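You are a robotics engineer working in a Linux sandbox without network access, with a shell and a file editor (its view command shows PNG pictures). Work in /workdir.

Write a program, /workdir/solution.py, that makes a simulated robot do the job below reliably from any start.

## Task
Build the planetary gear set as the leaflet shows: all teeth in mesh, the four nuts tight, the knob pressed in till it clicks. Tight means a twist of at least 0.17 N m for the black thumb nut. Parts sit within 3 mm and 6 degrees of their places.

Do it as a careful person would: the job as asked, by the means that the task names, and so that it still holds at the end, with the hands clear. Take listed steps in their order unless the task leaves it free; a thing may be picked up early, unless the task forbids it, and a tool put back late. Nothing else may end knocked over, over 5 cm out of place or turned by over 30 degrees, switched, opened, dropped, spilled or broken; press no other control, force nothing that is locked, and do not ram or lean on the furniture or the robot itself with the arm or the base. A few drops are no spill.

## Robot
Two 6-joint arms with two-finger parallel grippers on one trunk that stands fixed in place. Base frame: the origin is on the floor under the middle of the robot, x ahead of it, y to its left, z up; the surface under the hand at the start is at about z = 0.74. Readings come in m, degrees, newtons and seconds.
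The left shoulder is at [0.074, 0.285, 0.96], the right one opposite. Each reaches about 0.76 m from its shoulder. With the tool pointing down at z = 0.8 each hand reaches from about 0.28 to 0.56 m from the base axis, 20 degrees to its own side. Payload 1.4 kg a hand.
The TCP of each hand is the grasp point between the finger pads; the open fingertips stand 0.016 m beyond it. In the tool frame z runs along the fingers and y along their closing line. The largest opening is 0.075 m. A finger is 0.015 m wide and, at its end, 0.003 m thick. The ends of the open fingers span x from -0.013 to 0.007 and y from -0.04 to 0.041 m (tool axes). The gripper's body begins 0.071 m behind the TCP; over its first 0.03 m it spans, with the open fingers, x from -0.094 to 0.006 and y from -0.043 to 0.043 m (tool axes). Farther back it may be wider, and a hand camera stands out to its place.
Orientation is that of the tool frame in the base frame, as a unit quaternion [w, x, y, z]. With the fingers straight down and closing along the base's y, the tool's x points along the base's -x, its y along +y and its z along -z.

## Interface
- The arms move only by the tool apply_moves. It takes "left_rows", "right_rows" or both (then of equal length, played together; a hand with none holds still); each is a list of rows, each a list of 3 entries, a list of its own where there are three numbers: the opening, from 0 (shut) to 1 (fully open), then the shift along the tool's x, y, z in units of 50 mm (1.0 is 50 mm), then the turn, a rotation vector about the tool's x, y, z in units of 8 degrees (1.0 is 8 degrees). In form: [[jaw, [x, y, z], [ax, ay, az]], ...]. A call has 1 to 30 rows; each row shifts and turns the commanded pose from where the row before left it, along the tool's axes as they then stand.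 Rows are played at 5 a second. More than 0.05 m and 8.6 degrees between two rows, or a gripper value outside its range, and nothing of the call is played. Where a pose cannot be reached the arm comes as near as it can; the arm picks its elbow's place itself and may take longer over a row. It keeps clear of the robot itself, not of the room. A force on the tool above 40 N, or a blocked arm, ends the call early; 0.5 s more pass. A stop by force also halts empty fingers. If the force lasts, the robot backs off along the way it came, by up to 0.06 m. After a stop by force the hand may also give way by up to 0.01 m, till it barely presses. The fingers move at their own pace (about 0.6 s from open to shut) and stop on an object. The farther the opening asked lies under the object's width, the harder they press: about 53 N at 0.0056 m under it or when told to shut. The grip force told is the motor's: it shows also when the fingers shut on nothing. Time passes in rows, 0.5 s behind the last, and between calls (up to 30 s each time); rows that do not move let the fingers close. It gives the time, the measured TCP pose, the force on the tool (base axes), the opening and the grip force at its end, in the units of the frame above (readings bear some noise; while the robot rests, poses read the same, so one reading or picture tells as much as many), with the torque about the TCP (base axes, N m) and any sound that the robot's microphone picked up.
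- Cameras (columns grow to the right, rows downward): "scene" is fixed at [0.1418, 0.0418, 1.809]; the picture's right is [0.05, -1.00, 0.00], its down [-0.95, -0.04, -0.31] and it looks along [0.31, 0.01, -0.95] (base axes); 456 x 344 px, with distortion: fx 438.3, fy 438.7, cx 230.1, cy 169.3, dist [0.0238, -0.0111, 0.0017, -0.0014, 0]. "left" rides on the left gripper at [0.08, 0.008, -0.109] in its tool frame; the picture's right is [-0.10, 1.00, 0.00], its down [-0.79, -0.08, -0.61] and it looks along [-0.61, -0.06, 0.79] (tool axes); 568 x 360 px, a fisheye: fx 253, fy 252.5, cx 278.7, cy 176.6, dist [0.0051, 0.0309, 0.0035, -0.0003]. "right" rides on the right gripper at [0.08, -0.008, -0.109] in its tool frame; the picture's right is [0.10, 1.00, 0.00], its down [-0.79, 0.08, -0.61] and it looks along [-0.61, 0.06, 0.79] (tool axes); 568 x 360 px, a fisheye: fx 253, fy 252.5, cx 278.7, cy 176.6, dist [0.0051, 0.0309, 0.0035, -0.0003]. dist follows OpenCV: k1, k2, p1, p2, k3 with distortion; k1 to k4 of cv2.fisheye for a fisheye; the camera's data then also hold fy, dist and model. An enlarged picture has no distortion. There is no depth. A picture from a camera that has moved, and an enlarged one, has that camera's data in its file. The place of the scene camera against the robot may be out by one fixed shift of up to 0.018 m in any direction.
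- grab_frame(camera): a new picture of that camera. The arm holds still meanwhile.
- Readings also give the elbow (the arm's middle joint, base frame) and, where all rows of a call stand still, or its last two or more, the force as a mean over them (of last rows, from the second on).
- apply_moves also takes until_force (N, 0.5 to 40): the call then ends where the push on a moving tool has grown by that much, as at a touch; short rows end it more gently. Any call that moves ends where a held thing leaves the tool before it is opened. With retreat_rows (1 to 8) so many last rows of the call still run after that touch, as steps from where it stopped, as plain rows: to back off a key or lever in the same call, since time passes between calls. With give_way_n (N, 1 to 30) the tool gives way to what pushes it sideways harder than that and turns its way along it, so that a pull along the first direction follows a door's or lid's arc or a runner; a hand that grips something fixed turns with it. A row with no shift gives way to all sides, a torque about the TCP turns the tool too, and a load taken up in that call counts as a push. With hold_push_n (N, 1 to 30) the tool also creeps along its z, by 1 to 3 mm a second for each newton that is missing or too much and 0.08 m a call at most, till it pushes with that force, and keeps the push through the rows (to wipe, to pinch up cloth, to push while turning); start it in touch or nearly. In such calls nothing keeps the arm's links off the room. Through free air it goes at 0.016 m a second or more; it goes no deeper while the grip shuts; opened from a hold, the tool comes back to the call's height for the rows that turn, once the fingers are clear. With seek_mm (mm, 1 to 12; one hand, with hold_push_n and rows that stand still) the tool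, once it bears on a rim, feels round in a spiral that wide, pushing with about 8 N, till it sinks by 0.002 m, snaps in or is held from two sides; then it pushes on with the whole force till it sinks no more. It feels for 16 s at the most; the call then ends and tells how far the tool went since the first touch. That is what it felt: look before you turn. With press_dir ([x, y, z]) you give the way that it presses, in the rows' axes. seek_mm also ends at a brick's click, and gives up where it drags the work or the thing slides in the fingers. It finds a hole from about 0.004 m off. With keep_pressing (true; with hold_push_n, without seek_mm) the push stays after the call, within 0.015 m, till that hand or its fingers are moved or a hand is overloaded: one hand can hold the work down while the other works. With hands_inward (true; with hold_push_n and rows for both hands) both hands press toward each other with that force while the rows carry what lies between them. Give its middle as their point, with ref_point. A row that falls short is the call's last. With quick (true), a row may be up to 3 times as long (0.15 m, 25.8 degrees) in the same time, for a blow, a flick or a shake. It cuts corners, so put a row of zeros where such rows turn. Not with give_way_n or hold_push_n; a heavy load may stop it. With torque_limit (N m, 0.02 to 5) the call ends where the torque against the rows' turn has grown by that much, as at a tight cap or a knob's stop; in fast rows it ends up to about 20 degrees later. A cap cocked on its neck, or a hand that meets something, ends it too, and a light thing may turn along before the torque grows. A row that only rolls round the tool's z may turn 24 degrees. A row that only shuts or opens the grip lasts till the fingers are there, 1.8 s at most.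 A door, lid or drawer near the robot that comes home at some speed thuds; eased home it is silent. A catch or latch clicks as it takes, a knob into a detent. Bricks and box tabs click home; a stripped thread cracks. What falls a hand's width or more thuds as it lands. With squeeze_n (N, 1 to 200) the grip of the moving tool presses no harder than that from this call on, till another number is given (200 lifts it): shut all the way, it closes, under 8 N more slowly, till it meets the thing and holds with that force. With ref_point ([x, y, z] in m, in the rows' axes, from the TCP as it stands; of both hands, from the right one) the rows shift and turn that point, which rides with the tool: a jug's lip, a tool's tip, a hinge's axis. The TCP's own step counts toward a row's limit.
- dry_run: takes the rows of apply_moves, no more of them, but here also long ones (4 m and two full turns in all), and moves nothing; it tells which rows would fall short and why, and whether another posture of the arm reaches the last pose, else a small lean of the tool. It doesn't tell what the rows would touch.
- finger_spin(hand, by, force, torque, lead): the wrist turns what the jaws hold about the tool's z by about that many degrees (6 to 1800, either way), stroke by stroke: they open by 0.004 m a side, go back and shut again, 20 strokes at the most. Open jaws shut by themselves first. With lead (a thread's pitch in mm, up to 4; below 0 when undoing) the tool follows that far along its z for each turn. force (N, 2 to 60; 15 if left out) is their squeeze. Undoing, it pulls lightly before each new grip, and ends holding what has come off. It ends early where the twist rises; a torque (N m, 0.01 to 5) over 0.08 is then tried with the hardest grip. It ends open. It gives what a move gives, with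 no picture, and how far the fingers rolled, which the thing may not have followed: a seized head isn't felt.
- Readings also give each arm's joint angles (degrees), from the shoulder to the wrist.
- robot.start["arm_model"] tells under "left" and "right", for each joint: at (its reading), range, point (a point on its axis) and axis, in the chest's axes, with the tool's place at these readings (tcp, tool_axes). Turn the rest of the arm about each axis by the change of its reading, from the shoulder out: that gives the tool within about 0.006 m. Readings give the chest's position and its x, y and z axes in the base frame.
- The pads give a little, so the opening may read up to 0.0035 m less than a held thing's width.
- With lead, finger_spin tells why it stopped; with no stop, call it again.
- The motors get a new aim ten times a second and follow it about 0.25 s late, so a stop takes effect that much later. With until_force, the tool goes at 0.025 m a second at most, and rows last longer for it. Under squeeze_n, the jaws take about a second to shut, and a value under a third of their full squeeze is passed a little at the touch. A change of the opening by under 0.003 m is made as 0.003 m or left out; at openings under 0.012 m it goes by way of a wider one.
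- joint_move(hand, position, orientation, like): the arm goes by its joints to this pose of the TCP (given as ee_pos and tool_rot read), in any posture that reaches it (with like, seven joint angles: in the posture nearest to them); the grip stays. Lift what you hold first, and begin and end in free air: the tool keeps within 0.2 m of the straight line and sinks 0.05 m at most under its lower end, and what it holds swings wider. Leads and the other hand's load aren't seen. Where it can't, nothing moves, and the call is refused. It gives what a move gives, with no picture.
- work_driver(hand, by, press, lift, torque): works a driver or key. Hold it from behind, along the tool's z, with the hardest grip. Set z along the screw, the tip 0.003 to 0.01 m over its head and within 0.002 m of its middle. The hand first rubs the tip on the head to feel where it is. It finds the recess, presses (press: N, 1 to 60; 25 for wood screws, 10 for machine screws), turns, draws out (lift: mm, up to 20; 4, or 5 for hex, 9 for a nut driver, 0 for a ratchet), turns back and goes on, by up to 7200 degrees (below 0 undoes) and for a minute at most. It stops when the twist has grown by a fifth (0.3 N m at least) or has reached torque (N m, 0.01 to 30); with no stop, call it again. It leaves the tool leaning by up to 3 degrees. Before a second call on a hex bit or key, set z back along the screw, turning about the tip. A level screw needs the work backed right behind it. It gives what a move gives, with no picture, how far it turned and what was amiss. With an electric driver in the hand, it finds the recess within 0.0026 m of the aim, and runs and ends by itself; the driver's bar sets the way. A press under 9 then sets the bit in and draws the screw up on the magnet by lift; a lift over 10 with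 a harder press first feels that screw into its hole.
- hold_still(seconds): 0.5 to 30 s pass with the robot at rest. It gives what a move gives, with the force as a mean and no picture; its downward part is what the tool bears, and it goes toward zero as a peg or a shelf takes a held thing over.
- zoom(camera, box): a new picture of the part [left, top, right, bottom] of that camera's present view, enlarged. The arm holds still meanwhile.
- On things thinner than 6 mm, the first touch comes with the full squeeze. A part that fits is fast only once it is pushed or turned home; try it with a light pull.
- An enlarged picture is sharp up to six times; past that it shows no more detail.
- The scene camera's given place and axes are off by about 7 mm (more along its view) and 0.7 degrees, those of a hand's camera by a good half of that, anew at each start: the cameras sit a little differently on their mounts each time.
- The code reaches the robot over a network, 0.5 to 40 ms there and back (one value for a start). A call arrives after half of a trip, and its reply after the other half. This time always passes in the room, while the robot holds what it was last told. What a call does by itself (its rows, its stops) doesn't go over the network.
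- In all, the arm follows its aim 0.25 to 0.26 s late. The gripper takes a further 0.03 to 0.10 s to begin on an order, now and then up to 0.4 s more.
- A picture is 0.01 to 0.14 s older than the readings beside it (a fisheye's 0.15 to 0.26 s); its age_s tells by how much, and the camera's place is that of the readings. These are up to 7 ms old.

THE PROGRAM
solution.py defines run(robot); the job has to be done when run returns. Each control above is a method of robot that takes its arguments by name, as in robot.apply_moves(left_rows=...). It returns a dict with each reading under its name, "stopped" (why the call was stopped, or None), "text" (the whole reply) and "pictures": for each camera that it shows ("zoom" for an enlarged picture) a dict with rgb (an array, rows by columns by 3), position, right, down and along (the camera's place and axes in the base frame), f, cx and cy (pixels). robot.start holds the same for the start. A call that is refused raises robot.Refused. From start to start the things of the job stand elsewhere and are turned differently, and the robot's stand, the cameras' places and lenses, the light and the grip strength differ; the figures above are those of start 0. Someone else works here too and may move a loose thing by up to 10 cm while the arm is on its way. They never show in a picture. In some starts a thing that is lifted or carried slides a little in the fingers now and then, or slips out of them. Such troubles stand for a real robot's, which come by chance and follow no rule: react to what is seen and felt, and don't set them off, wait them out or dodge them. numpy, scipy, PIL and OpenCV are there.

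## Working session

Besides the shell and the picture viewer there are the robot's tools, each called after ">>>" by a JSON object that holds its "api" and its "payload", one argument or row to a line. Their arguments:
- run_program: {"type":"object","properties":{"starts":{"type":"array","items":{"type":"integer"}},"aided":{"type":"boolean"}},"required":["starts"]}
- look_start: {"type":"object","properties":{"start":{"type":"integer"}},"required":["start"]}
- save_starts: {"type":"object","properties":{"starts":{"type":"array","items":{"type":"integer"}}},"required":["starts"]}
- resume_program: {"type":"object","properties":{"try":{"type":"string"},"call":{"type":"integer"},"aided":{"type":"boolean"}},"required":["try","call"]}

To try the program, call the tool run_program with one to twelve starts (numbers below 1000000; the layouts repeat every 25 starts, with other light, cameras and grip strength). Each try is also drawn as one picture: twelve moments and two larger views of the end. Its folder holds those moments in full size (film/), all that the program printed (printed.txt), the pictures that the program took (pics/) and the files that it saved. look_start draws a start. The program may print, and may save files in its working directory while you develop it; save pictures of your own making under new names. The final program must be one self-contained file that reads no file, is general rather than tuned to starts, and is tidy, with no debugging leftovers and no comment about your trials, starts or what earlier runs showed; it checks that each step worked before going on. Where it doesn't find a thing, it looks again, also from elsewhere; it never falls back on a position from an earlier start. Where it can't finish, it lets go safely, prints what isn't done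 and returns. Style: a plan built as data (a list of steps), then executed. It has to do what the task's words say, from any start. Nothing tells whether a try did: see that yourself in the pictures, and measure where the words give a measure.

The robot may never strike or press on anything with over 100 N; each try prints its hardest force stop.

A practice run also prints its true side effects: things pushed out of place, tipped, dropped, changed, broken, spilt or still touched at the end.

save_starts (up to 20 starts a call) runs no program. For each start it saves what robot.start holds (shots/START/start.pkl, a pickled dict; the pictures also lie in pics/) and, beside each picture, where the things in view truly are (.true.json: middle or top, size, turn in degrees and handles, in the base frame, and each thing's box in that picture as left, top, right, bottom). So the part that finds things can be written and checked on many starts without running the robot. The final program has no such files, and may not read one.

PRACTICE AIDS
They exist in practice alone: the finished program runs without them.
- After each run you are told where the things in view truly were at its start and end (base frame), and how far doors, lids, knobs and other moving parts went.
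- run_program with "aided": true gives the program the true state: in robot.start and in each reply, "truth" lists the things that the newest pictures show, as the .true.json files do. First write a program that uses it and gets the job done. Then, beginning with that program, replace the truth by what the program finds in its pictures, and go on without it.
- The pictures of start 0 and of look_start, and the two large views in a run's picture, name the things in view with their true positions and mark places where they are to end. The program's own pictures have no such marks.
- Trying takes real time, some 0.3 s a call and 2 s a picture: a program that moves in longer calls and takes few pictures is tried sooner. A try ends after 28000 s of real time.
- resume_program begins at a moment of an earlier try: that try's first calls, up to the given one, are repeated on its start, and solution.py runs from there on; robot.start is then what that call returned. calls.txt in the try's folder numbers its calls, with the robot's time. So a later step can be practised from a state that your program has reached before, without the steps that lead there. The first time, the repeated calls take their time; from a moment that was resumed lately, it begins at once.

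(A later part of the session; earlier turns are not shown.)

```bash
cd /workdir && cat src/40_arm.py src/50_bench.py
```

```text
# ---------------------------------------------------------------- the arms

SHOULDERS = {"left": np.array([0.06, 0.3, 0.96]), "right": np.array([0.06, -0.3, 0.96])}
JOINT_LOW = np.array([-120, -70, 26, -82, -80, -110]) * DEG
JOINT_HIGH = np.array([120, 110, 165, 82, 80, 110]) * DEG
STIFFNESS = np.array([80.0, 80, 80, 10, 10, 10])
DEAD_BAND = np.array([0.2, 0.65, 0.45, 0.35, 0.3, 0.3]) * DEG
SLIP = np.array([0.07, 0.15, 0.15, 0.1, 0.08, 0.08]) * DEG
JOINT_SETS = [np.flatnonzero([k >> j & 1 for j in range(6)]) for k in range(1, 64)]
FULL_OPENING = 75 * MM
POINTING_DOWN = np.diag([-1.0, 1.0, -1.0])


def links(side, angles):
    """The tool's pose, and a point and the axis of each joint."""
    first = pose(rz(angles[0]), SHOULDERS[side])
    second = first @ pose(ry(angles[1]), [0.02, 0, 0])
    third = second @ pose(ry(angles[2] - np.pi / 2), [0, 0, 0.264])
    fourth = third @ pose(ry(angles[3]), [0.245, 0, 0.06])
    fifth = fourth @ pose(rz(-angles[4]), [0.074, 0, 0])
    tool = fifth @ pose(rx(angles[5])) @ pose(ry(np.pi / 2), [0.1663, 0, -0.044])
    points = np.array([frame[:3, 3] for frame in (first, second, third, fourth, fifth, fifth)])
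    return tool, points, np.array([UP, second[:3, 1], third[:3, 1], fourth[:3, 1], -fifth[:3, 2], fifth[:3, 0]])


def joint_angles(side, tool):
    """The angles that give a tool pose; where it is too far, those of the stretched arm."""
    wrist = carry(tool, [-0.044, 0, -0.1663]) - SHOULDERS[side]
    turn = heading(wrist)
    axes = rz(-turn) @ tool[:3, :3]
    sway, pitch = -np.arcsin(np.clip(axes[1, 2], -1, 1)), np.arctan2(-axes[2, 2], axes[0, 2])
    out, up = np.hypot(*wrist[:2]) - 0.02 - 0.074 * np.cos(pitch), wrist[2] + 0.074 * np.sin(pitch)
    span, way = np.clip(np.hypot(out, up), 0.05, 0.5137), np.arctan2(out, up)
    lift = way - np.arccos((0.264 ** 2 + span ** 2 - 0.245 ** 2 - 0.06 ** 2) / (0.528 * span))
    forearm = np.arctan2(0.264 * np.cos(lift) - span * np.cos(way), span * np.sin(way) - 0.264 * np.sin(lift)) + np.arctan2(0.06, 0.245)
    roll = (ry(pitch) @ rz(-sway)).T @ axes @ ry(-np.pi / 2)
    return np.array([turn, lift, forearm - lift + np.pi / 2, pitch - forearm, sway, np.arctan2(roll[2, 1], roll[1, 1])])


def joint_rates(side, angles, point):
    """How a point that rides with the tool shifts and turns with each joint."""
    _, points, axes = links(side, angles)
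    return np.hstack([np.cross(axes, point - points), axes]).T


def aimed(position, facing=0.0, lean=0.0):
    """A tool pose that points down, with the camera behind it as seen along facing, and leans that way."""
    return pose(rz(facing) @ ry(-lean) @ POINTING_DOWN, position)


def camera_pose(picture):
    left, _, right = np.linalg.svd(np.array([picture["right"], picture["down"], picture["along"]]).T)
    return pose(left @ right, picture["position"])


class Arm:
    """One arm, driven in true poses: it allows for its joints' offsets and for their friction."""

    def __init__(self, robot, side):
        self.robot, self.side, self.sign = robot, side, 1 if side == "left" else -1
        self.offsets, self.sag, self.trend = np.zeros(6), np.zeros(6), np.zeros(6)
        self.held, self.gains, self.in_step = None, np.ones(3), True
        self.take(robot.start)
        self.opening = self.width
        self.command = self.aim = self.angles
        self.lens = robot.grab_frame(camera=side)["pictures"][side]
        self.given_mount = inverse(links(side, self.angles)[0]) @ camera_pose(self.lens)
        self.mount = self.finger_mount = self.given_mount

    def take(self, reply):
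        """Notes a reply's readings; the rounded pose and joint angles together are finer than either."""
        w, x, y, z = reply[f"{self.side}_tool_rot"]
        read = pose(Rotation.from_quat([x, y, z, w]).as_matrix(), reply[f"{self.side}_ee_pos"])
        angles = (np.array(reply[f"{self.side}_joint angles"])[[0, 1, 3, 4, 5, 6]] - [0, 0, 0, 0, 90, 0]) * DEG
        angles *= [-self.sign, 1, 1, 1, -self.sign, -self.sign]
        tool = links(self.side, angles)[0]
        weights = np.repeat([1 / (0.06 * MM), 1 / (0.06 * DEG)], 3) * 0.03 * DEG
        rates = weights[:, None] * joint_rates(self.side, angles, tool[:3, 3])
        self.angles = angles + np.linalg.solve(rates.T @ rates + np.eye(6), rates.T @ (weights * difference(read, tool)))
        self.width, self.reply = reply[f"{self.side}_grip_width"], reply
        return reply

    def tool_at(self, angles):
        return links(self.side, angles + self.offsets)[0]

    @property
    def tool(self):
        return self.tool_at(self.angles)

    @property
    def goal(self):
        return self.tool_at(self.aim)

    def solve(self, tool):
        """The joint readings for a pose, or for the nearest one that is within reach."""
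        return np.clip(joint_angles(self.side, tool) - self.offsets, JOINT_LOW, JOINT_HIGH)

    def strain(self, tool):
        """How awkward a pose is for the arm; infinite where it is out of reach."""
        angles = self.solve(tool)
        leeway = np.minimum(angles - JOINT_LOW, JOINT_HIGH - angles).min()
        if leeway <= 0:
            return np.inf
        return max(0, 1 - leeway / (14 * DEG)) ** 2 + 0.5 * angles[4] ** 2 + 0.2 * angles[5] ** 2

    def play(self, commands, rest=0, **options):
        """Sends commanded joint angles as rows."""
        jaw = float(np.clip(self.opening / FULL_OPENING, 0, 1))
        rows, here = [], links(self.side, self.command)[0]
        for command in commands:
            there = links(self.side, command)[0]
            step = inverse(here) @ there
            turn = rotvec(step[:3, :3])
            count = int(max(norm(step[:3, 3]) / 0.048, norm(turn) / (8.3 * DEG))) + 1
            rows += [[jaw, (rot(turn * k / count).T @ step[:3, 3] / count / 0.05).tolist(), (turn / count / (8 * DEG)).tolist()]
                     for k in range(count)]
            here, self.command = there, command
        rows += [[jaw, [0, 0, 0], [0, 0, 0]]] * rest
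        for first in range(0, len(rows), 30):
            reply = self.take(self.robot.apply_moves(**{f"{self.side}_rows": rows[first:first + 30]}, **options))
            if reply["stopped"] or "out of reach" in reply["text"]:
                self.rebase()
                return False
        return True

    def rebase(self):
        """After a stop or a move that the robot steered itself, goes on from where the arm is."""
        self.aim, self.command, self.trend, self.in_step = self.angles, self.angles + self.sag, np.zeros(6), False

    def get_in_step(self):
        """In free air, tells the robot the commanded pose outright."""
        self.aim, self.trend, self.sag = np.clip(self.aim, JOINT_LOW, JOINT_HIGH), np.zeros(6), np.clip(self.sag, -0.5 * DEG, 0.5 * DEG)
        self.command = self.aim + self.sag
        tool = links(self.side, self.command)[0]
        self.take(self.robot.joint_move(hand=self.side, position=tool[:3, 3].tolist(), like=list(self.reply[f"{self.side}_joint angles"]),
                                        orientation=np.roll(Rotation.from_matrix(tool[:3, :3]).as_quat(), 1).tolist()))
        self.in_step = True

    def learn_sag(self):
        """At rest in free air, what the joints lag beyond their friction is put down to sag."""
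        lag = self.command - self.angles - self.sag
        beyond = lag - np.clip(lag, -1.2 * DEAD_BAND, 1.2 * DEAD_BAND)
        self.sag = self.sag + 0.6 * beyond + 0.3 * (np.abs(self.trend) > 0.99) * (lag - DEAD_BAND * self.trend)

    def relax(self):
        """Takes the command back to where the arm is, so that it presses on nothing."""
        self.aim, self.trend = self.angles, np.zeros(6)
        return self.play([self.aim + self.sag])

    def lead(self, angles, push=(0, 0, 0)):
        """The command that brings the joints to these angles against their friction, with a push at the fingertips."""
        self.trend = np.clip(self.trend + (angles - self.aim) / (0.15 * DEG), -1, 1)
        self.aim = angles
        load = np.array(push) @ joint_rates(self.side, angles + self.offsets, carry(self.goal, UP * 0.02))[:3]
        return angles + self.sag + DEAD_BAND * self.trend + load / STIFFNESS

    def line(self, target, pace, push=(0, 0, 0)):
        start = self.goal
        turn = norm(rotvec(start[:3, :3].T @ target[:3, :3]))
        count = int(max(norm(target[:3, 3] - start[:3, 3]), turn * 0.27) / pace) + 1
        return [self.lead(self.solve(blend(start, target, (k + 1) / count)), push) for k in range(count)]

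    def glide(self, *targets, pace=0.03, push=(0, 0, 0), rest=0, **options):
        """Moves in straight lines, by pace metres a row."""
        return self.play([command for target in targets for command in self.line(target, pace, push)], rest, **options)

    def settle(self, target, point=(0, 0, 0), tolerance=0.6 * MM, tries=4):
        """Nudges the joints that help most until a point of the tool is where the target pose has it."""
        scale = np.array([1, 1, 0.5, 0.06, 0.06, 0.05])
        for attempt in range(tries + 1):
            tool = self.tool
            miss = scale * difference(target, tool, point)
            if norm(miss) < tolerance * (1 + 0.1 * attempt) or attempt == tries:
                break
            rates = scale[:, None] * joint_rates(self.side, self.angles + self.offsets, carry(tool, point))
            options = []
            for joints in JOINT_SETS:
                change = np.zeros(6)
                change[joints] = np.linalg.lstsq(rates[:, joints], miss, rcond=None)[0]
                options.append((norm(rates @ change - miss) ** 2 + ((rates[:, joints] * SLIP[joints]) ** 2).sum(), tuple(change)))
            change = np.array(min(options)[1])
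            way, lag = np.sign(change), self.command - self.angles - self.sag
            lag = np.where(way == 0, np.clip(lag, -0.7 * DEAD_BAND, 0.7 * DEAD_BAND), way * np.maximum(way * lag, 0.9 * DEAD_BAND))
            self.aim, self.trend = self.angles + change, np.clip(lag / DEAD_BAND, -1, 1)
            self.play([self.aim + self.sag + lag], rest=1)
        return norm(miss)

    def set_opening(self, opening, rest=1, **options):
        self.opening = opening
        return self.play([], rest, **options)

    def view(self, picture):
        angles = joint_angles(self.side, camera_pose(picture) @ inverse(self.given_mount))
        return View(picture, self.tool_at(angles) @ self.mount, self.gains, angles)

    def glance(self):
        return self.view(self.robot.grab_frame(camera=self.side)["pictures"][self.side])

    def zoom(self, points, margin=1.2):
        """An enlarged picture of the place where these points are, or None if that is out of view."""
        pixels = View(self.lens, self.tool @ self.mount).project(points)
        low, high, bounds = pixels.min(0), pixels.max(0), np.array(self.lens["rgb"].shape[1::-1])
        half = np.clip((high - low).max() * margin / 2, 40, bounds.min() / 2)
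        if ((low + high) / 2 < 0).any() or ((low + high) / 2 > bounds).any():
            return None
        middle = np.clip((low + high) / 2, half, bounds - half)
        box = np.r_[middle - half, middle + half].round().astype(int).tolist()
        return self.view(self.robot.zoom(camera=self.side, box=box)["pictures"]["zoom"])

    def fingers(self):
        return finger_shape(round(self.width, 4)), self.tool

    def find_fingers(self, view):
        """Corrects the camera's place on the hand from a picture of the open fingers."""
        tool = view.frame @ inverse(self.mount)
        fits = [fit_shape([view], finger_shape(round(self.width, 4)), shifted(tool, view.frame[:3, 2] * depth), (), (9, 6, 4, 2, 1, 0.6),
                          10 * MM, 0.4 * DEG) for depth in (-14 * MM, 0, 14 * MM)]
        best = max(fits, key=Fit.merit)
        if best.score > 0.5:
            self.mount = self.finger_mount = inverse(best.frame) @ view.frame
        return best.score > 0.5


def calibrate(arms, sightings):
    """Finds the joints' offsets and the cameras' mounts that make all sightings of the level base agree.

    A sighting is (arm, joint angles, the base in the camera's frame, the number of the place where it stood).
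    """
    spread = np.r_[np.array([1, 1, 1.2, 1.5, 2.5, 4]) * DEG, [0.5 * MM] * 3, [0.4 * DEG] * 3]
    noise = np.array([0.7 * MM, 0.7 * MM, 0.7 * MM, 0.2 * DEG, 0.2 * DEG, 0.25 * DEG])
    places = {place: arm.tool_at(angles) @ arm.mount @ seen for arm, angles, seen, place in sightings}

    def misses(values):
        for arm, own in zip(arms, values[:12 * len(arms)].reshape(-1, 12) * spread):
            arm.offsets, arm.mount = own[:6], shifted(turned(arm.finger_mount, rot(own[9:]), UP * 16 * MM), own[6:9])
        level = {place: pose(rz(spin(frame) + turn * DEG), np.r_[frame[:2, 3] + np.array([x, y]) * MM, TABLE])
                 for (place, frame), (x, y, turn) in zip(places.items(), values[12 * len(arms):].reshape(-1, 3))}
        gaps = [difference(arm.tool_at(angles) @ arm.mount @ seen, level[place]) for arm, angles, seen, place in sightings]
        gaps = np.array(gaps)
        gaps[:, 5] = wrap(gaps[:, 5], BASE.period)
        return np.r_[(gaps / noise).ravel(), values[:12 * len(arms)]]

    start = np.r_[np.ravel([np.r_[arm.offsets / spread[:6], np.zeros(6)] for arm in arms]), np.zeros(3 * len(places))]
    rough = least_squares(misses, start, loss="soft_l1", f_scale=3, max_nfev=8).x
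    return misses(least_squares(misses, rough, loss="cauchy", f_scale=2, max_nfev=12).x)[:6 * len(sightings)].reshape(-1, 6) * noise


# ---------------------------------------------------------------- what is known of the table

BIN_TOP, LEAFLET_SLOPE = TABLE + 0.086, np.tan(29 * DEG)


class Relief:
    """How high things stand on the table, cell by cell."""
    CORNER, CELL, COUNT = np.array([0.1, -0.8]), 1 * MM, np.array([800, 1600])

    def __init__(self, heights=TABLE):
        self.heights, self.grown = np.full(self.COUNT, heights, np.float32), {}

    def cells(self, points):
        index = np.clip(((points[..., :2] - self.CORNER) / self.CELL).astype(int), 0, self.COUNT - 1)
        return index[..., 0], index[..., 1]

    def add(self, points):
        np.maximum.at(self.heights, self.cells(points), points[:, 2].astype(np.float32))
        self.grown = {}
        return self

    def add_slope(self, foot, skew, middle):
        """A card that leans away from the robot, with its foot at x = foot + skew * y."""
        x, y = (self.CORNER[k] + np.arange(self.COUNT[k]) * self.CELL for k in range(2))
        rise = np.minimum((x[:, None] - foot - skew * y) / LEAFLET_SLOPE, 0.3) * (np.abs(y - middle) < 0.26)
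        self.heights, self.grown = np.maximum(self.heights, (TABLE + rise).astype(np.float32)), {}
        return self

    def room(self, points, margin):
        """How far the points are, at the least, above whatever stands within the margin of them."""
        if margin not in self.grown:
            self.grown[margin] = cv2.dilate(self.heights, np.ones((2 * round(margin / self.CELL) + 1,) * 2, np.uint8))
        return (points[..., 2] - self.grown[margin][self.cells(points)]).min(-1)

    def shows(self, eye, point):
        """Whether the line of sight to a point is free, but for its last stretch."""
        return self.room(np.linspace(eye, point + unit(eye - point) * 0.035, 40), 2 * MM) > 0


@dataclass(eq=False)
class Thing:
    """A loose part. Until it is measured from near by, its frame only tells about where it is."""
    shape: Shape
    frame: np.ndarray
    votes: float = 1.0
    measured: bool = False
    failures: int = 0

    @property
    def middle(self):
        return carry(self.frame, self.shape.middle)

    @property
    def bottom(self):
        return carry(self.frame, self.shape.points)[:, 2].min()

    def skin(self):
        if self.measured or self.shape is not KNOB:
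            return carry(self.frame, self.shape.skin)
        return carry(self.frame, PLANET.skin * 1.4)


class Bench:
    """The base with the parts that are on it, the loose parts, and the things that must not be touched."""

    def __init__(self):
        self.base, self.built, self.loose, self.surveyed = None, {}, [], False
        self.furniture = Relief().add_slope(0.63, 0, 0.08)
        self.unknown = Relief(self.furniture.heights)
        self.unknown.heights[280:] = np.maximum(self.unknown.heights[280:], TABLE + 0.05)
        self.unknown.heights[250:, :520] = BIN_TOP

    def assembly(self, without=None):
        """The base and the parts on it, as (shape, frame)."""
        return [(BASE, self.base)] + [(step.shape, self.base @ frame) for step, frame in self.built.items() if step is not without]

    def relief(self, without=None):
        relief = Relief((self.furniture if self.surveyed else self.unknown).heights)
        for thing in self.loose:
            if thing is not without:
                relief.add(thing.skin())
        for shape, frame in self.assembly(without) if self.base is not None and without is not BASE else ():
            relief.add(carry(frame, shape.skin))
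        return relief

    def note_furniture(self, views):
        """Finds the leaflet by the marks printed on it, and the bin by its colour. Each view comes with its fingers."""
        points = landmarks([view for view, _ in views])
        feet = points[:, 0] - (points[:, 2] - TABLE) * LEAFLET_SLOPE
        marks = (points[:, 2] > TABLE + 0.04) & (points[:, 2] < TABLE + 0.3) & (np.abs(feet - self.base[0, 3] - 0.15) < 0.1)
        feet, sides = feet[marks], points[marks, 1]
        lines = [(foot, skew) for foot in np.arange(0.58, 0.8, 0.004) for skew in np.arange(-0.26, 0.27, 0.02)]
        foot, skew = max(lines, key=lambda line: np.exp(-((feet - line[0] - line[1] * sides) / 0.008) ** 2).sum())
        on_card = np.abs(feet - foot - skew * sides) < 0.01
        if on_card.sum() >= 12:
            self.furniture = Relief().add_slope(foot - 6 * MM, skew, np.percentile(sides[on_card], [2, 98]).mean())
        for view, fingers in views:
            low, high = Plan(view, TABLE, fingers), Plan(view, BIN_TOP, fingers)
            self.furniture.add(high.points[low.bin_cells() & high.bin_cells()])
        self.surveyed = True

    def note_parts(self, views, shapes):
        """Adds the parts of these kinds that the wide pictures show and that are not known yet."""
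        for view, fingers in views:
            plan = Plan(view, TABLE + 0.016, fingers)
            taken = [(shape, frame) for shape, frame in self.assembly()[1:]]
            for shape in SPOT_RADII:
                for votes, point in plan.spots(shape):
                    if any(other is not shape and other is not RING and norm((point - frame[:3, 3])[:2]) < other.radius + 6 * MM
                           for other, frame in taken):
                        continue
                    taken.append((shape, pose(position=point)))
                    if shape in shapes and self.may_lie_at(shape, point, view.eye):
                        self.vote(shape, point, votes)

    def may_lie_at(self, shape, point, eye):
        if not (0.17 < point[0] < 0.74 and -0.6 < point[1] < 0.72 and self.furniture.room(np.linspace(eye, point, 60), MM) > 0):
            return False
        return all(other is not shape or norm((point - frame[:3, 3])[:2]) > other.radius + 8 * MM for other, frame in self.assembly())

    def vote(self, shape, point, votes):
        for thing in self.loose:
            if thing.shape is shape and norm((thing.middle - point)[:2]) < max(16 * MM, 1.2 * shape.radius) + (shape is KNOB) * 0.02:
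                thing.votes += votes
                if not thing.measured:
                    thing.frame = shifted(thing.frame, (point - thing.middle) * [1, 1, 0] * votes / thing.votes)
                return
        self.loose.append(Thing(shape, pose(position=[*point[:2], TABLE + 5 * MM]), votes))
```

```bash
cd /workdir && cat src/60_moves.py src/65_grasps.py src/70_builder.py
```

```text
# ---------------------------------------------------------------- getting about

def travel(arm, target, relief, rest=2):
    """Takes the hand and what it holds to a pose, as low as is clear. True if nothing stopped it."""
    cloud = hand_skin(arm.width, arm.opening)[::3]
    if arm.held:
        cloud = np.vstack([cloud, carry(arm.held.frame, arm.held.shape.points)])

    def raised(frame, lift):
        return arm.tool_at(arm.solve(shifted(frame, UP * lift)))

    def lift_for(frame):
        lift = 0.0
        while lift < 0.15 and (room := relief.room(carry(raised(frame, lift), cloud), 14 * MM)) < 14 * MM:
            lift += min(16 * MM - room, 0.03)
        return lift

    if not arm.in_step:
        arm.glide(raised(arm.goal, lift_for(arm.goal) + 5 * MM), pace=0.012)
        arm.get_in_step()
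    start, first, last = arm.goal, arm.aim, arm.solve(target)
    target = arm.tool_at(last)
    count = int(max(norm(target[:3, 3] - start[:3, 3]) / 0.025, np.abs(last - first).max() / (7 * DEG))) + 1
    frames = [pose(arm.tool_at(first + (last - first) * share)[:3, :3], blend(start, target, share)[:3, 3])
              for share in np.linspace(0, 1, count + 1)]
    lifts = maximum_filter1d([lift_for(frame) for frame in frames], 5, mode="nearest")
    way = [raised(frame, lift) for frame, lift in zip(frames, lifts)]
    commands = arm.line(way[0], 0.02) * (2 if lifts[0] > 0 else 0)
    commands = commands[:len(commands) // 2] + commands[-1:]
    commands += [command for frame in way[1:] for command in arm.line(frame, 0.04)]
    if lifts[-1] > 0:
        commands += arm.line(way[-1], 0.02) + arm.line(target, 0.015)
    if not arm.play(commands, rest):
        return False
    arm.learn_sag()
    return True


def viewpoint(arm, point, spot, bench, aside=0.0, lean=0.0):
    """A clear pose from which the camera sees a point at about that spot of the tool's frame, or None."""
    cloud, relief, options = hand_skin(FULL_OPENING)[::3], bench.relief(), []
    radial = heading(point - SHOULDERS[arm.side])
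    for back, turn, tip in product((0, 0.025, 0.05, 0.09), np.array([0, -20, 20, -45, 45, -70, 70]) * DEG, np.arange(-20, 50, 10) * DEG):
        cost = back / 0.03 + abs(turn) / (35 * DEG) + abs(tip - lean) / (30 * DEG)
        if options and cost > min(options)[0]:
            continue
        tool = aimed(point, radial + aside + turn, tip) @ pose(position=-np.array(spot) - UP * back)
        cost += arm.strain(tool)
        if cost < np.inf and relief.room(carry(tool, cloud), 10 * MM) > 10 * MM and bench.furniture.shows(carry(tool, arm.mount[:3, 3]), point):
            options.append((cost, len(options), tool))
    return min(options)[2] if options else None


# ---------------------------------------------------------------- choosing a grip

@dataclass(frozen=True)
class Hold:
    """Where the pads take a part: points between them and the width in mm, and the turn between such grips."""
    centres: tuple
    width: float
    every: float = 15


HOLDS = {STUD: Hold(((0, 0, 27),), 8), RING: Hold(((0, 58.7, 12), (0, -58.7, 12)), 14.5),
         BRIDGE: Hold(((36, 0, 7), (-36, 0, 7)), 22, 90), PLANET: Hold(((0, 0, 20.5),), 22), SUN: Hold(((0, 0, 20.5),), 22),
         BUSHING: Hold(((0, 0, 19), (0, 0, 14)), 12), NUT: Hold(((0, 0, 10.5),), 23.5), KNOB: Hold(((0, 0, 46),), 31.5)}
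ELBOW_ROOM = ((0.0, 8 * MM, 4 * MM), (0.5, 6 * MM, 2 * MM), (1.5, 3.5 * MM, 1 * MM))


@dataclass(eq=False)
class Purpose:
    """Why a part is taken: the poses it may be put in, each with a cost, and whether they cover all its turns alike."""
    name: str
    cost: float
    targets: list
    lift: float = 0.03
    most_lean: float = 90
    any_turn: bool = True


@dataclass
class Grasp:
    """The tool in a part's frame, with the point between the pads, and how wide to open for it."""
    arm: Arm
    grip: np.ndarray
    centre: np.ndarray
    opening: float
    purpose: Purpose


def free_opening(relief, tool, width, floor=TABLE):
    """A cost, and the widest opening with which the hand is clear in this pose."""
    for cost, gap, margin in ELBOW_ROOM:
        opening = min(width + 2 * gap, FULL_OPENING)
        cloud = carry(tool, hand_skin(opening))
        if relief.room(cloud, margin) > 0.8 * MM and cloud[:, 2].min() > floor + 0.8 * MM:
            return cost, opening
    return np.inf, width


def pose_cost(arm, tool, lift):
    """How awkward it is to come down into a pose from that much higher."""
    if tool[2, 2] > -np.cos(63 * DEG) or (strain := arm.strain(tool)) == np.inf:
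        return np.inf
    return (strain + arm.strain(shifted(tool, UP * lift))) / 2


def best_placing(arm, grip, width, purpose, relief):
    """The cheapest of the target poses of a held part, as (cost, target, opening to let go with)."""
    best = np.inf, None, width
    costs = [extra + pose_cost(arm, target @ grip, purpose.lift) for extra, target in purpose.targets]
    for index in np.argsort(costs):
        if costs[index] >= best[0]:
            break
        target = purpose.targets[index][1]
        cost, opening = free_opening(relief, target @ grip, width)
        if costs[index] + cost < best[0] and relief.room(carry(target @ grip, hand_skin(width)), 1 * MM) > 0.5 * MM:
            best = costs[index] + cost, target, opening
    return best


def choose_grasp(arms, thing, purposes, bench, without):
    """The cheapest way to take a part for one of the purposes, or None."""
    hold, crowded, cleared = HOLDS[thing.shape], bench.relief(), bench.relief(without)
    width, floor, options = hold.width * MM, thing.bottom, []
    level = heading(thing.frame[2, :2]) if hold.every < 90 and tilt(thing.frame) > 2 * DEG else 0.0
    for arm, centre, turn, lean in product(arms, hold.centres, np.arange(0, 360, hold.every), np.arange(-90, 91, 7.5)):
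        grip = pose(rz(level + turn * DEG)) @ aimed(np.array(centre) * MM, 0, lean * DEG)
        if (cost := pose_cost(arm, thing.frame @ grip, 0.035)) < np.inf:
            options.append((cost + abs(lean) / 25 + 3 * abs((thing.frame @ grip)[2, 1]), arm, centre, lean, grip))
    placings, best, least = {}, None, np.inf
    for first_cost, arm, centre, lean, centred in sorted(options, key=lambda option: option[0]):
        for depth in (6.5, 5, 3.5, 2):
            grip = centred @ pose(position=[1 * MM, 0, (depth - 16) * MM])
            tool, cost = thing.frame @ grip, first_cost + 0.25 * (6.5 - depth)
            if cost >= least:
                break
            tightness, opening = free_opening(crowded, tool, width, floor)
            cost += tightness + 1.5 * (not bench.furniture.shows(carry(shifted(tool, UP * 0.03), arm.mount[:3, 3]), thing.middle))
            if cost >= least or cleared.room(carry(tool, hand_skin(width, (width + opening) / 2)), 1 * MM) < 0.5 * MM:
                continue
            for purpose in purposes:
                if cost + purpose.cost < least and abs(lean) <= purpose.most_lean:
                    key = purpose, arm, centre, lean, depth, purpose.any_turn or heading(grip[:3, 1])
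                    if key not in placings:
                        placings[key] = purpose.cost + best_placing(arm, grip, width, purpose, cleared)[0]
                    if cost + placings[key] < least:
                        best, least = Grasp(arm, grip, np.array(centre) * MM, opening, purpose), cost + placings[key]
    return best


# ---------------------------------------------------------------- the work

WORK_SPOT = np.array([0.31, 0.0, TABLE])
SURVEY = {"left": [(0.39, 0.2, 0), (0.47, 0.22, 18), (0.47, 0.44, 18), (0.39, 0.48, 0)],
          "right": [(0.39, -0.08, 0), (0.47, -0.12, 18), (0.47, -0.32, 18), (0.39, -0.33, 0)]}


class Trouble(Exception):
    """A step did not work out; it is worth another try."""


class Builder:
    def __init__(self, robot):
        self.robot, self.bench = robot, Bench()
        self.arms = [Arm(robot, side) for side in SHOULDERS]
        self.sightings, self.stand = [], 0

    # ---- moving

    def park(self, arm):
        rest = aimed([0.27, 0.4 * arm.sign, 0.96])
        if norm(arm.tool[:3, 3] - rest[:3, 3]) > 0.04:
            travel(arm, rest, self.bench.relief(), 0)

    def go(self, arm, target, without=None):
        """Travels to a pose, with the other hand out of the way."""
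        if target is None:
            raise Trouble("no pose within reach")
        for other in self.arms:
            if other is not arm:
                self.park(other)
        if not travel(arm, target, self.bench.relief(without)):
            raise Trouble("the arm was stopped on its way")

    def nearer_arm(self, point):
        return min(self.arms, key=lambda arm: norm(point - SHOULDERS[arm.side]))

    def overlook(self, arm, x, y, lean):
        """A wide picture from high above the table."""
        arm.opening = FULL_OPENING
        self.go(arm, aimed([x, y, 0.93], heading(np.array([x, y, 0]) - SHOULDERS[arm.side]) / 2, lean * DEG))
        return arm.glance()

    # ---- the base, and calibration by it

    def check_camera(self, arm):
        for shift in (0.0, 0.05, -0.05):
            view = self.overlook(arm, 0.3 + shift, arm.sign * (0.24 + shift), -5)
            arm.gains = arm.gains * white_balance(view)
            if arm.find_fingers(arm.zoom(carry(arm.tool, [[0, 0.05, 0.016], [0, -0.05, 0.016], [0, 0, -0.03]]), 1.15)):
                return
        raise Trouble("the fingers were not made out")

    def rim_in(self, arm, view):
        votes, middle = Plan(view, TABLE + 0.013, arm.fingers()).rim()
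        if votes > 0.21:
            self.bench.base = pose(np.eye(3) if self.bench.base is None else self.bench.base[:3, :3], [*middle[:2], TABLE])
        return votes > 0.21

    def find_base(self):
        spots = [(0.43, 0.14, 10), (0.43, -0.05, 10), (0.34, 0.1, 0), (0.34, -0.1, 0), (0.47, 0.28, 18), (0.47, -0.2, 18)]
        for spot in spots:
            arm = self.nearer_arm(np.array(spot))
            if self.rim_in(arm, self.overlook(arm, *spot)):
                return
        raise Trouble("the base was not found")

    def base_view(self, arm):
        return arm.zoom(carry(self.bench.base, np.c_[circle(0.1, 8), np.full(8, 0.02)]), 1.0)

    def around_base(self, arm):
        held = [(arm.held.shape, arm.tool @ arm.held.frame)] if arm.held else []
        return self.bench.assembly()[1:] + held + [arm.fingers()]

    def sight_base(self, arm):
        """Measures the base from where the hand is, however far off it was thought to be."""
        for attempt in range(2):
            view, others, guess = self.base_view(arm), self.around_base(arm), self.bench.base
            if view:
                starts = [shifted(guess, offset) for offset in [np.zeros(3), *np.c_[circle(0.014, 4), np.zeros(4)]]]
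                fit = max((fit_shape([view], BASE, start, others, (14, 9, 5, 3), turn=4 * DEG) for start in starts), key=Fit.merit)
                fit = fit_spins([view], BASE, fit.frame, others, reaches=(2.4, 1.5), turn=3 * DEG)
                fit = fit_shape([view], BASE, fit.frame, others, (1.5, 1, 0.7))
                if fit.score > 0.6:
                    quarters = np.round((spin(fit.frame) - spin(guess)) / BASE.period)
                    self.bench.base = fit.frame @ pose(rz(-quarters * BASE.period))
                    return view
            if attempt or not self.rim_in(arm, arm.glance()):
                return None

    def calibrate_arm(self, arm, looks, distance):
        """Sights the base from several sides and solves for the arm's and the camera's errors."""
        arm.opening, count = FULL_OPENING, 0
        for aside, lean in looks:
            target = viewpoint(arm, self.bench.base[:3, 3] + UP * 0.015, (0.025, 0, distance), self.bench, aside * DEG * arm.sign, lean * DEG)
            if target is None:
                continue
            self.go(arm, target)
            if view := self.sight_base(arm):
                seen = inverse(view.frame) @ self.bench.base
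                self.sightings.append((arm, view.angles, seen, self.stand))
                misses = calibrate(self.arms, self.sightings)
                self.bench.base = arm.tool_at(view.angles) @ arm.mount @ seen
                count += 1
        if count < 2:
            raise Trouble("the base could not be measured")
        return misses

    def survey(self, spots=SURVEY):
        views = [(self.overlook(arm, *spot), arm.fingers()) for arm in self.arms for spot in spots[arm.side]]
        self.bench.note_furniture(views)
        return views

    # ---- taking and letting go

    def take_hold(self, thing, grasp, measure):
        """Closes the fingers on a part, after a last look from just above it."""
        arm, width = grasp.arm, HOLDS[thing.shape].width * MM
        lift = max(0.02, 10 * MM - self.bench.relief().room(carry(thing.frame @ grasp.grip, hand_skin(width)), 3 * MM))
        arm.opening = grasp.opening
        self.go(arm, shifted(thing.frame @ grasp.grip, UP * lift))
        measure(arm, thing)
        tool = thing.frame @ grasp.grip
        arm.glide(shifted(tool, UP * lift * 0.7), tool, pace=0.009, rest=1)
        arm.settle(tool, UP * 0.01, 0.9 * MM, 2)
        in_hand = inverse(arm.tool) @ thing.frame
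        arm.set_opening(0, squeeze_n=200)
        if abs(arm.width - width + 0.5 * MM) > 2.5 * MM:
            self.let_go(arm, grasp.opening, lift)
            raise Trouble(f"the {thing.shape.name} was not gripped")
        arm.held = Thing(thing.shape, shifted(in_hand, [0, -carry(in_hand, grasp.centre)[1], 0]))

    def let_go(self, arm, opening, lift):
        arm.relax()
        arm.set_opening(opening, 2)
        arm.held = None
        arm.glide(shifted(arm.goal, UP * lift), pace=0.01)

    def pull_base(self):
        """Draws the base by its nearest stud to where both hands reach it from above."""
        def measure(arm, thing):
            if not self.sight_base(arm):
                raise Trouble("the base is not where it was")
            thing.frame = bench.base @ pose(position=spot)

        bench, way = self.bench, (WORK_SPOT - self.bench.base[:3, 3]) * [1, 1, 0]
        spot = max(STUDS, key=lambda stud: way @ bench.base[:3, :3] @ stud)
        stud, end = Thing(STUD, bench.base @ pose(position=spot)), WORK_SPOT + 0.032 * unit(way)
        purpose = Purpose("pull", 0, [(0, pose(stud.frame[:3, :3], end))], 0.05, 45, False)
        grasp = choose_grasp(self.arms, stud, [purpose], bench, BASE)
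        if grasp is None:
            raise Trouble("the base is out of reach")
        arm = grasp.arm
        self.take_hold(stud, grasp, measure)
        start, way = arm.tool, (end - stud.frame[:3, 3]) * [1, 1, 0]
        for offset in (way * [0.85, 0, 0], way):
            target = shifted(start, offset)
            if not arm.glide(target, pace=0.012, push=4.5 * unit((target - arm.goal)[:3, 3]), rest=1):
                break
        bench.base = shifted(bench.base, (arm.tool - start)[:3, 3] * [1, 1, 0])
        self.stand += 1
        self.let_go(arm, grasp.opening, 0.05)
```

```bash
cd /workdir && for f in dev/build.py dev/harness.py dev/lib.py dev/rec.py dev/calls.py dev/offline.py dev/data2.py dev/t_basedim.py dev/t_rec2.py exp/e3.py; do echo "#### $f"; cat $f; done
```

```text
#### dev/build.py
"""build.py final | build.py dev [experiment.py]"""
import glob,sys
text=''.join(open(f).read() for f in sorted(glob.glob('/workdir/src/*.py')))
if sys.argv[1]!='final':
    for f in sys.argv[2:]: text+='\n\n'+open(f).read()
    text+=open('/workdir/dev/harness.py').read()
compile(text,'solution.py','exec')
open('/workdir/solution.py','w').write(text.rstrip()+'\n')
#### dev/harness.py


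# ======== dev harness (not part of the final program)
import pickle as _pickle, time as _time, traceback as _tb
np.set_printoptions(precision=4, suppress=True, linewidth=190)


class Recorder:
    def __init__(self, robot):
        self._robot, self.start, self.Refused = robot, robot.start, robot.Refused
        self.log = [("start", {}, self._strip(robot.start))]

    def _strip(self, r):
        r = dict(r)
        r["pictures"] = {c: {k: v for k, v in p.items() if k != "rgb"} for c, p in r.get("pictures", {}).items()}
        return r

    def __getattr__(self, name):
        def call(**kw):
            r = getattr(self._robot, name)(**kw)
            self.log.append((name, kw, self._strip(r)))
            return r
        return call


_main = globals().get("experiment") or run


def run(robot):
    rec = Recorder(robot)
    t0, c0 = _time.time(), _time.process_time()
    try:
        _main(rec)
    except BaseException:
        print(_tb.format_exc()[-1500:])
    finally:
        _pickle.dump(rec.log, open("log.pkl", "wb"))
        print("calls", len(rec.log), "wall", round(_time.time() - t0), "cpu", round(_time.process_time() - c0))
#### dev/lib.py
import glob,sys,os,pickle,json,time
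for _f in sorted(glob.glob('/workdir/src/*.py')): exec(compile(open(_f).read(),_f,'exec'))
np.set_printoptions(precision=4,suppress=True,linewidth=170)
sys.path.insert(0,'/workdir/dev')
from montage import montage
def camT(p): return pose(np.array([p['right'],p['down'],p['along']]).T,p['position'])
def ortho(T):
    u,_,v=np.linalg.svd(T[:3,:3]); return pose(u@v,T[:3,3])
def draw(view,things,others=(),scale=1,flip=True,text=None):
    im=np.clip(view.rgb[:,:,::-1]*1.2,0,255).astype(np.uint8).copy()
    im=cv2.resize(im,None,fx=scale,fy=scale,interpolation=cv2.INTER_CUBIC)
    for k,(shape,frame) in enumerate(things):
        oth=[t for j,t in enumerate(things) if j!=k]+list(others)
        P,o,l,c,b=visible_edges(view,shape,frame,oth,3000)
        for u,s in zip((view.project(carry(frame,P))+0.5)*scale-0.5,c!=b):
            cv2.circle(im,(int(u[0]*16),int(u[1]*16)),12,(0,255,0) if s else (255,255,0),-1,cv2.LINE_AA,4)
    im=im[::-1,::-1].copy() if flip else im
    if text: cv2.putText(im,text,(3,im.shape[0]-8),0,0.55,(0,255,255),1,cv2.LINE_AA)
    return im
#### dev/rec.py
from lib import *
def load_log(run):
    """log entries (name, kw, reply) with rgb put back into the pictures"""
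    log=pickle.load(open(run+'/log.pkl','rb'))
    fs=sorted(f for f in glob.glob(run+'/pics/*.png') if not os.path.basename(f).startswith('000_'))
    fs.sort(key=lambda f:int(os.path.basename(f).split('_')[0])); k=0
    for name,kw,r in log[1:]:
        for c,p in r['pictures'].items():
            p['file']=fs[k]; k+=1
    return log
def rgb(p):
    p=dict(p); p['rgb']=cv2.imread(p['file'])[:,:,::-1].copy(); return p
def read_pose(r,side):
    w,x,y,z=r[side+'_tool_rot']; return pose(Rotation.from_quat([x,y,z,w]).as_matrix(),r[side+'_ee_pos'])
def commands(log,side):
    C=read_pose(log[0][2],side); out=[]
    for name,kw,r in log[1:]:
        if name=='apply_moves' and side+'_rows' in kw:
            for j,p,t in kw[side+'_rows']: C=C@pose(rot(np.array(t)*8*DEG),np.array(p)*0.05)
            out.append((kw[side+'_rows'],joint_angles(side,C),joint_angles(side,read_pose(r,side)),r))
    return out
#### dev/calls.py
"""calls.py run first last : one line per call"""
from rec import *
log=pickle.load(open(glob.glob(f'/workdir/runs/{sys.argv[1]}*')[0]+'/log.pkl','rb')); k=0
for i,(n,kw,r) in enumerate(log):
    k+=len(r['pictures'])>0 and i>0
    if not int(sys.argv[2])<=i<=int(sys.argv[3]): continue
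    s=kw.get('hand') or kw.get('camera') or ('left' if 'left_rows' in kw else 'right')
    if r['pictures'] or s+'_ee_pos' not in r: print(i,n,s,'pic',k); continue
    T=read_pose(r,s); opt={a:b for a,b in kw.items() if a not in('left_rows','right_rows','hand','position','orientation','like')}
    extra=[l for l in r['text'].split('\n') if not l.startswith(('t:','left_','right_','chest','truth')) and 'joints allow' not in l]
    print(i,n[:5],s[0],len(kw.get(s+'_rows',[])),f"t{r['t']:.0f}",(T[:3,3]/MM).round(1),'lean',round(np.arccos(-T[2,2])/DEG),'F',r[s+'_contact_force'],'w',r[s+'_grip_width'],r[s+'_finger_force'],opt or '',' '.join(extra)[:200])
#### dev/offline.py
from rec import *
NAMES={'ring gear':RING,'sun gear':SUN,'cross bridge':BRIDGE,'brass bushing':BUSHING,'planet gear':PLANET,'black thumb nut':NUT}
def ideal_arms():
    out=[]
    for s in SHOULDERS:
        a=Arm.__new__(Arm); a.side=s; a.sign=1 if s=='left' else -1; a.offsets=np.zeros(6); a.mount=pose(position=[0.08,0.008*a.sign,-0.109]); out.append(a)
    return out
def truth_of(k):
    r=glob.glob(f'/workdir/shots/{k}/pics/*.true.json'); T={}
    for f in r:
        for t in json.load(open(f))['things']: T[(t['name'],tuple(t['centre']))]=t
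    return list(T.values())
#### dev/data2.py
from offline import *
from data import FakeRobot
RUNS={0:'012',1:'014',3:'014',5:'014',10:'014',16:'014'}
def dataset(k):
    d=f'/workdir/runs/{RUNS[k]}_start{k}'; log=load_log(d); truth,data,cal,base0,base1=pickle.load(open(d+'/tags.pkl','rb'))
    arms={s:Arm(FakeRobot(log),s) for s in SHOULDERS}
    for s,a in arms.items(): a.offsets,a.mount,a.gains=cal[s]
    items=[]
    for name,side,q,i,w,*X in data:
        a=arms[side]; v=a.view(rgb(list(log[i][2]['pictures'].values())[0]))
        items.append(dict(name=name,side=side,view=v,fingers=(finger_shape(0.075),a.tool_at(v.angles)),X=X[0] if X else None))
    return arms,truth,items,base0,base1
#### dev/t_basedim.py
from data2 import *
res=[];ims=[]
for k in (1,5,10,16):
    arms,truth,items,b0,b1=dataset(k); log=load_log(f'/workdir/runs/{RUNS[k]}_start{k}')
    g=[i for i,e in enumerate(log) if e[1].get('squeeze_n')][0]
    zs=[e for e in log[g:] if e[0]=='zoom'][:10]
    for n,kw,r in zs:
        a=arms[kw['camera']]; v=a.view(rgb(r['pictures']['zoom'])); oth=[(finger_shape(0.075),a.tool_at(v.angles))]
        f=fit_shape([v],BASE,b1,oth,(3,2,1,0.6))
        if f.score<0.7: continue
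        row=[f.score,(f.frame[2,3]-TABLE)/MM]
        for pcs in (BASE.pieces[:1],BASE.pieces[1:2],BASE.pieces[2:]):
            sub=Shape('x','grey',pcs); sub.middle=BASE.middle; rest=Shape('y','grey',[p for p in BASE.pieces if p not in pcs])
            h=fit_shape([v],sub,f.frame,oth+[(rest,f.frame)],(2,1.5,1,0.6),turn=0.05*DEG)
            d=(inverse(f.frame)@h.frame)[:3,3]/MM; row+=[d[2],h.score]
        res.append(row+[norm(v.eye-b1[:3,3])/MM,(v.eye[2]-TABLE)/MM])
        if len(ims)<2 and k==5: ims.append(draw(v,[(BASE,f.frame)],oth,1.6))
res=np.array(res); print(len(res)); print(np.median(res,0).round(2)); print(res.std(0).round(2))
montage(ims,2,1,'/workdir/tmp/m.png')
#### dev/t_rec2.py
from data2 import *
SH={s.name:s for s in MOST_TILT}
R=sum((pickle.load(open(f'/workdir/tmp/rec{i}.pkl','rb')) for i in 'ab'),[]); D={k:dataset(k) for k in RUNS}; ims=[]
for name,sh in SH.items():
    rows=[]
    for r in R:
        if r['name']!=name: continue
        F,sc=max(r['up']+r['al'],key=lambda f:f[1]); tr=r['tr']; it=D[r['k']][2][r['n']]; v=it['view']; mid=carry(F,sh.middle)
        tt=tr['tilt'] if tr else -1; err=abs(tilt(F)/DEG-tt)
        if tr and tt==0 and sc>0.7 and err<8: rows.append((sc,err,(mid[2]-tr['centre'][2])/MM,r['t'][0],r['t'][1]))
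        else: ims.append(draw(v,[(sh,F)],[it['fingers']],text=f"{r['k']}/{r['n']} s{sc:.2f} up{r['up'][0][1]:.2f} t{tilt(F)/DEG:.0f}/{tt}")); ims[-1]=cv2.resize(ims[-1][60:,30:-30],(300,300),interpolation=cv2.INTER_AREA); cv2.putText(ims[-1],f"{r['k']}/{r['n']} s{sc:.2f} up{r['up'][0][1]:.2f} t{tilt(F)/DEG:.0f}/{tt}",(3,20),0,0.6,(0,255,255),2)
    if rows: rows=np.array(rows); print(name,len(rows),'score min/med',rows[:,0].min().round(2),np.median(rows[:,0]).round(2),'tilt med/max',np.median(rows[:,1]).round(1),rows[:,1].max().round(1),'dz',rows[:,2].mean().round(1),rows[:,2].std().round(1),'t',rows[:,3:].mean(0).round(1),rows[:,4].max().round(1))
print(len(ims)); montage(ims[:60],10,0.62,'/workdir/tmp/m.png')
#### exp/e3.py
NAMES={'ring gear':RING,'sun gear':SUN,'cross bridge':BRIDGE,'brass bushing':BUSHING,'planet gear':PLANET,'black thumb nut':NUT}
def experiment(robot):
    truth=robot.start['truth']; truth=truth['things'] if isinstance(truth,dict) else truth
    b=Builder(robot); bench=b.bench; data=[]
    def rep(m): return (np.sqrt((m**2).mean(0))/np.repeat([MM,DEG],3)).round(2)
    def keep(name,arm,view,*more): data.append((name,arm.side,view.angles,len(robot.log)-1,arm.width)+more)
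    for a in b.arms: b.park(a)
    for a in b.arms: b.check_camera(a)
    b.find_base()
    first=b.nearer_arm(bench.base[:3,3])
    for a in sorted(b.arms,key=lambda a:a is not first): m=b.calibrate_arm(a,[(0,10),(-35,25),(35,0)],0.15)
    Bt=np.array([t for t in truth if t['name']=='gear base'][0]['centre'])
    print('cal1',len(m),rep(m),'base err',((bench.base[:3,3]-Bt)[:2]/MM).round(1))
    views=[]
    for a in b.arms:
        for spot in SURVEY[a.side]:
            v=b.overlook(a,*spot); views.append((v,a.fingers())); keep('survey',a,v)
    bench.note_furniture(views); base0=bench.base
    bench.note_parts(views,[KNOB]); bench.loose=sorted([t for t in bench.loose if t.middle[1]<0.6],key=lambda t:-t.votes)[:1]
    bench.loose+=[Thing(NAMES[t['name']],pose(position=[*t['centre'][:2],0.746])) for t in truth if t['name'] in NAMES]
    b.pull_base(); print('pulled',bench.base[:3,3],round(spin(bench.base)/DEG))
    for a in b.arms: m=b.calibrate_arm(a,[(0,0),(-50,20),(0,35),(50,10),(20,-20)],0.12)
    print('cal2',len(m),rep(m),bench.base[:3,3],*[(a.offsets/DEG).round(1) for a in b.arms])
    for a in b.arms:
        for th in sorted([t for t in bench.loose if (t.middle[1]>Bt[1])==(a.side=='left')],key=lambda t:abs(t.middle[1])):
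            big=th.shape.size>0.08
            for aside in (0,45):
                T=viewpoint(a,th.middle,(0.02,0,0.11) if big else (0,0,0.07),bench,aside*DEG*a.sign)
                if T is None: print('no view',th.shape.name); continue
                b.go(a,T); r=max(th.shape.size/2+0.012,0.026)
                v=a.zoom(th.middle+r*np.r_[np.eye(3),-np.eye(3)],1.0); keep(th.shape.name,a,v,th.middle)
        b.park(a)
    _pickle.dump((truth,data,{a.side:(a.offsets,a.mount,a.gains) for a in b.arms},base0,bench.base),open('tags.pkl','wb'))
    print('sag',*[(a.sag/DEG).round(2) for a in b.arms],'short',sum('out of reach' in e[2]['text'] for e in robot.log[1:]))
```

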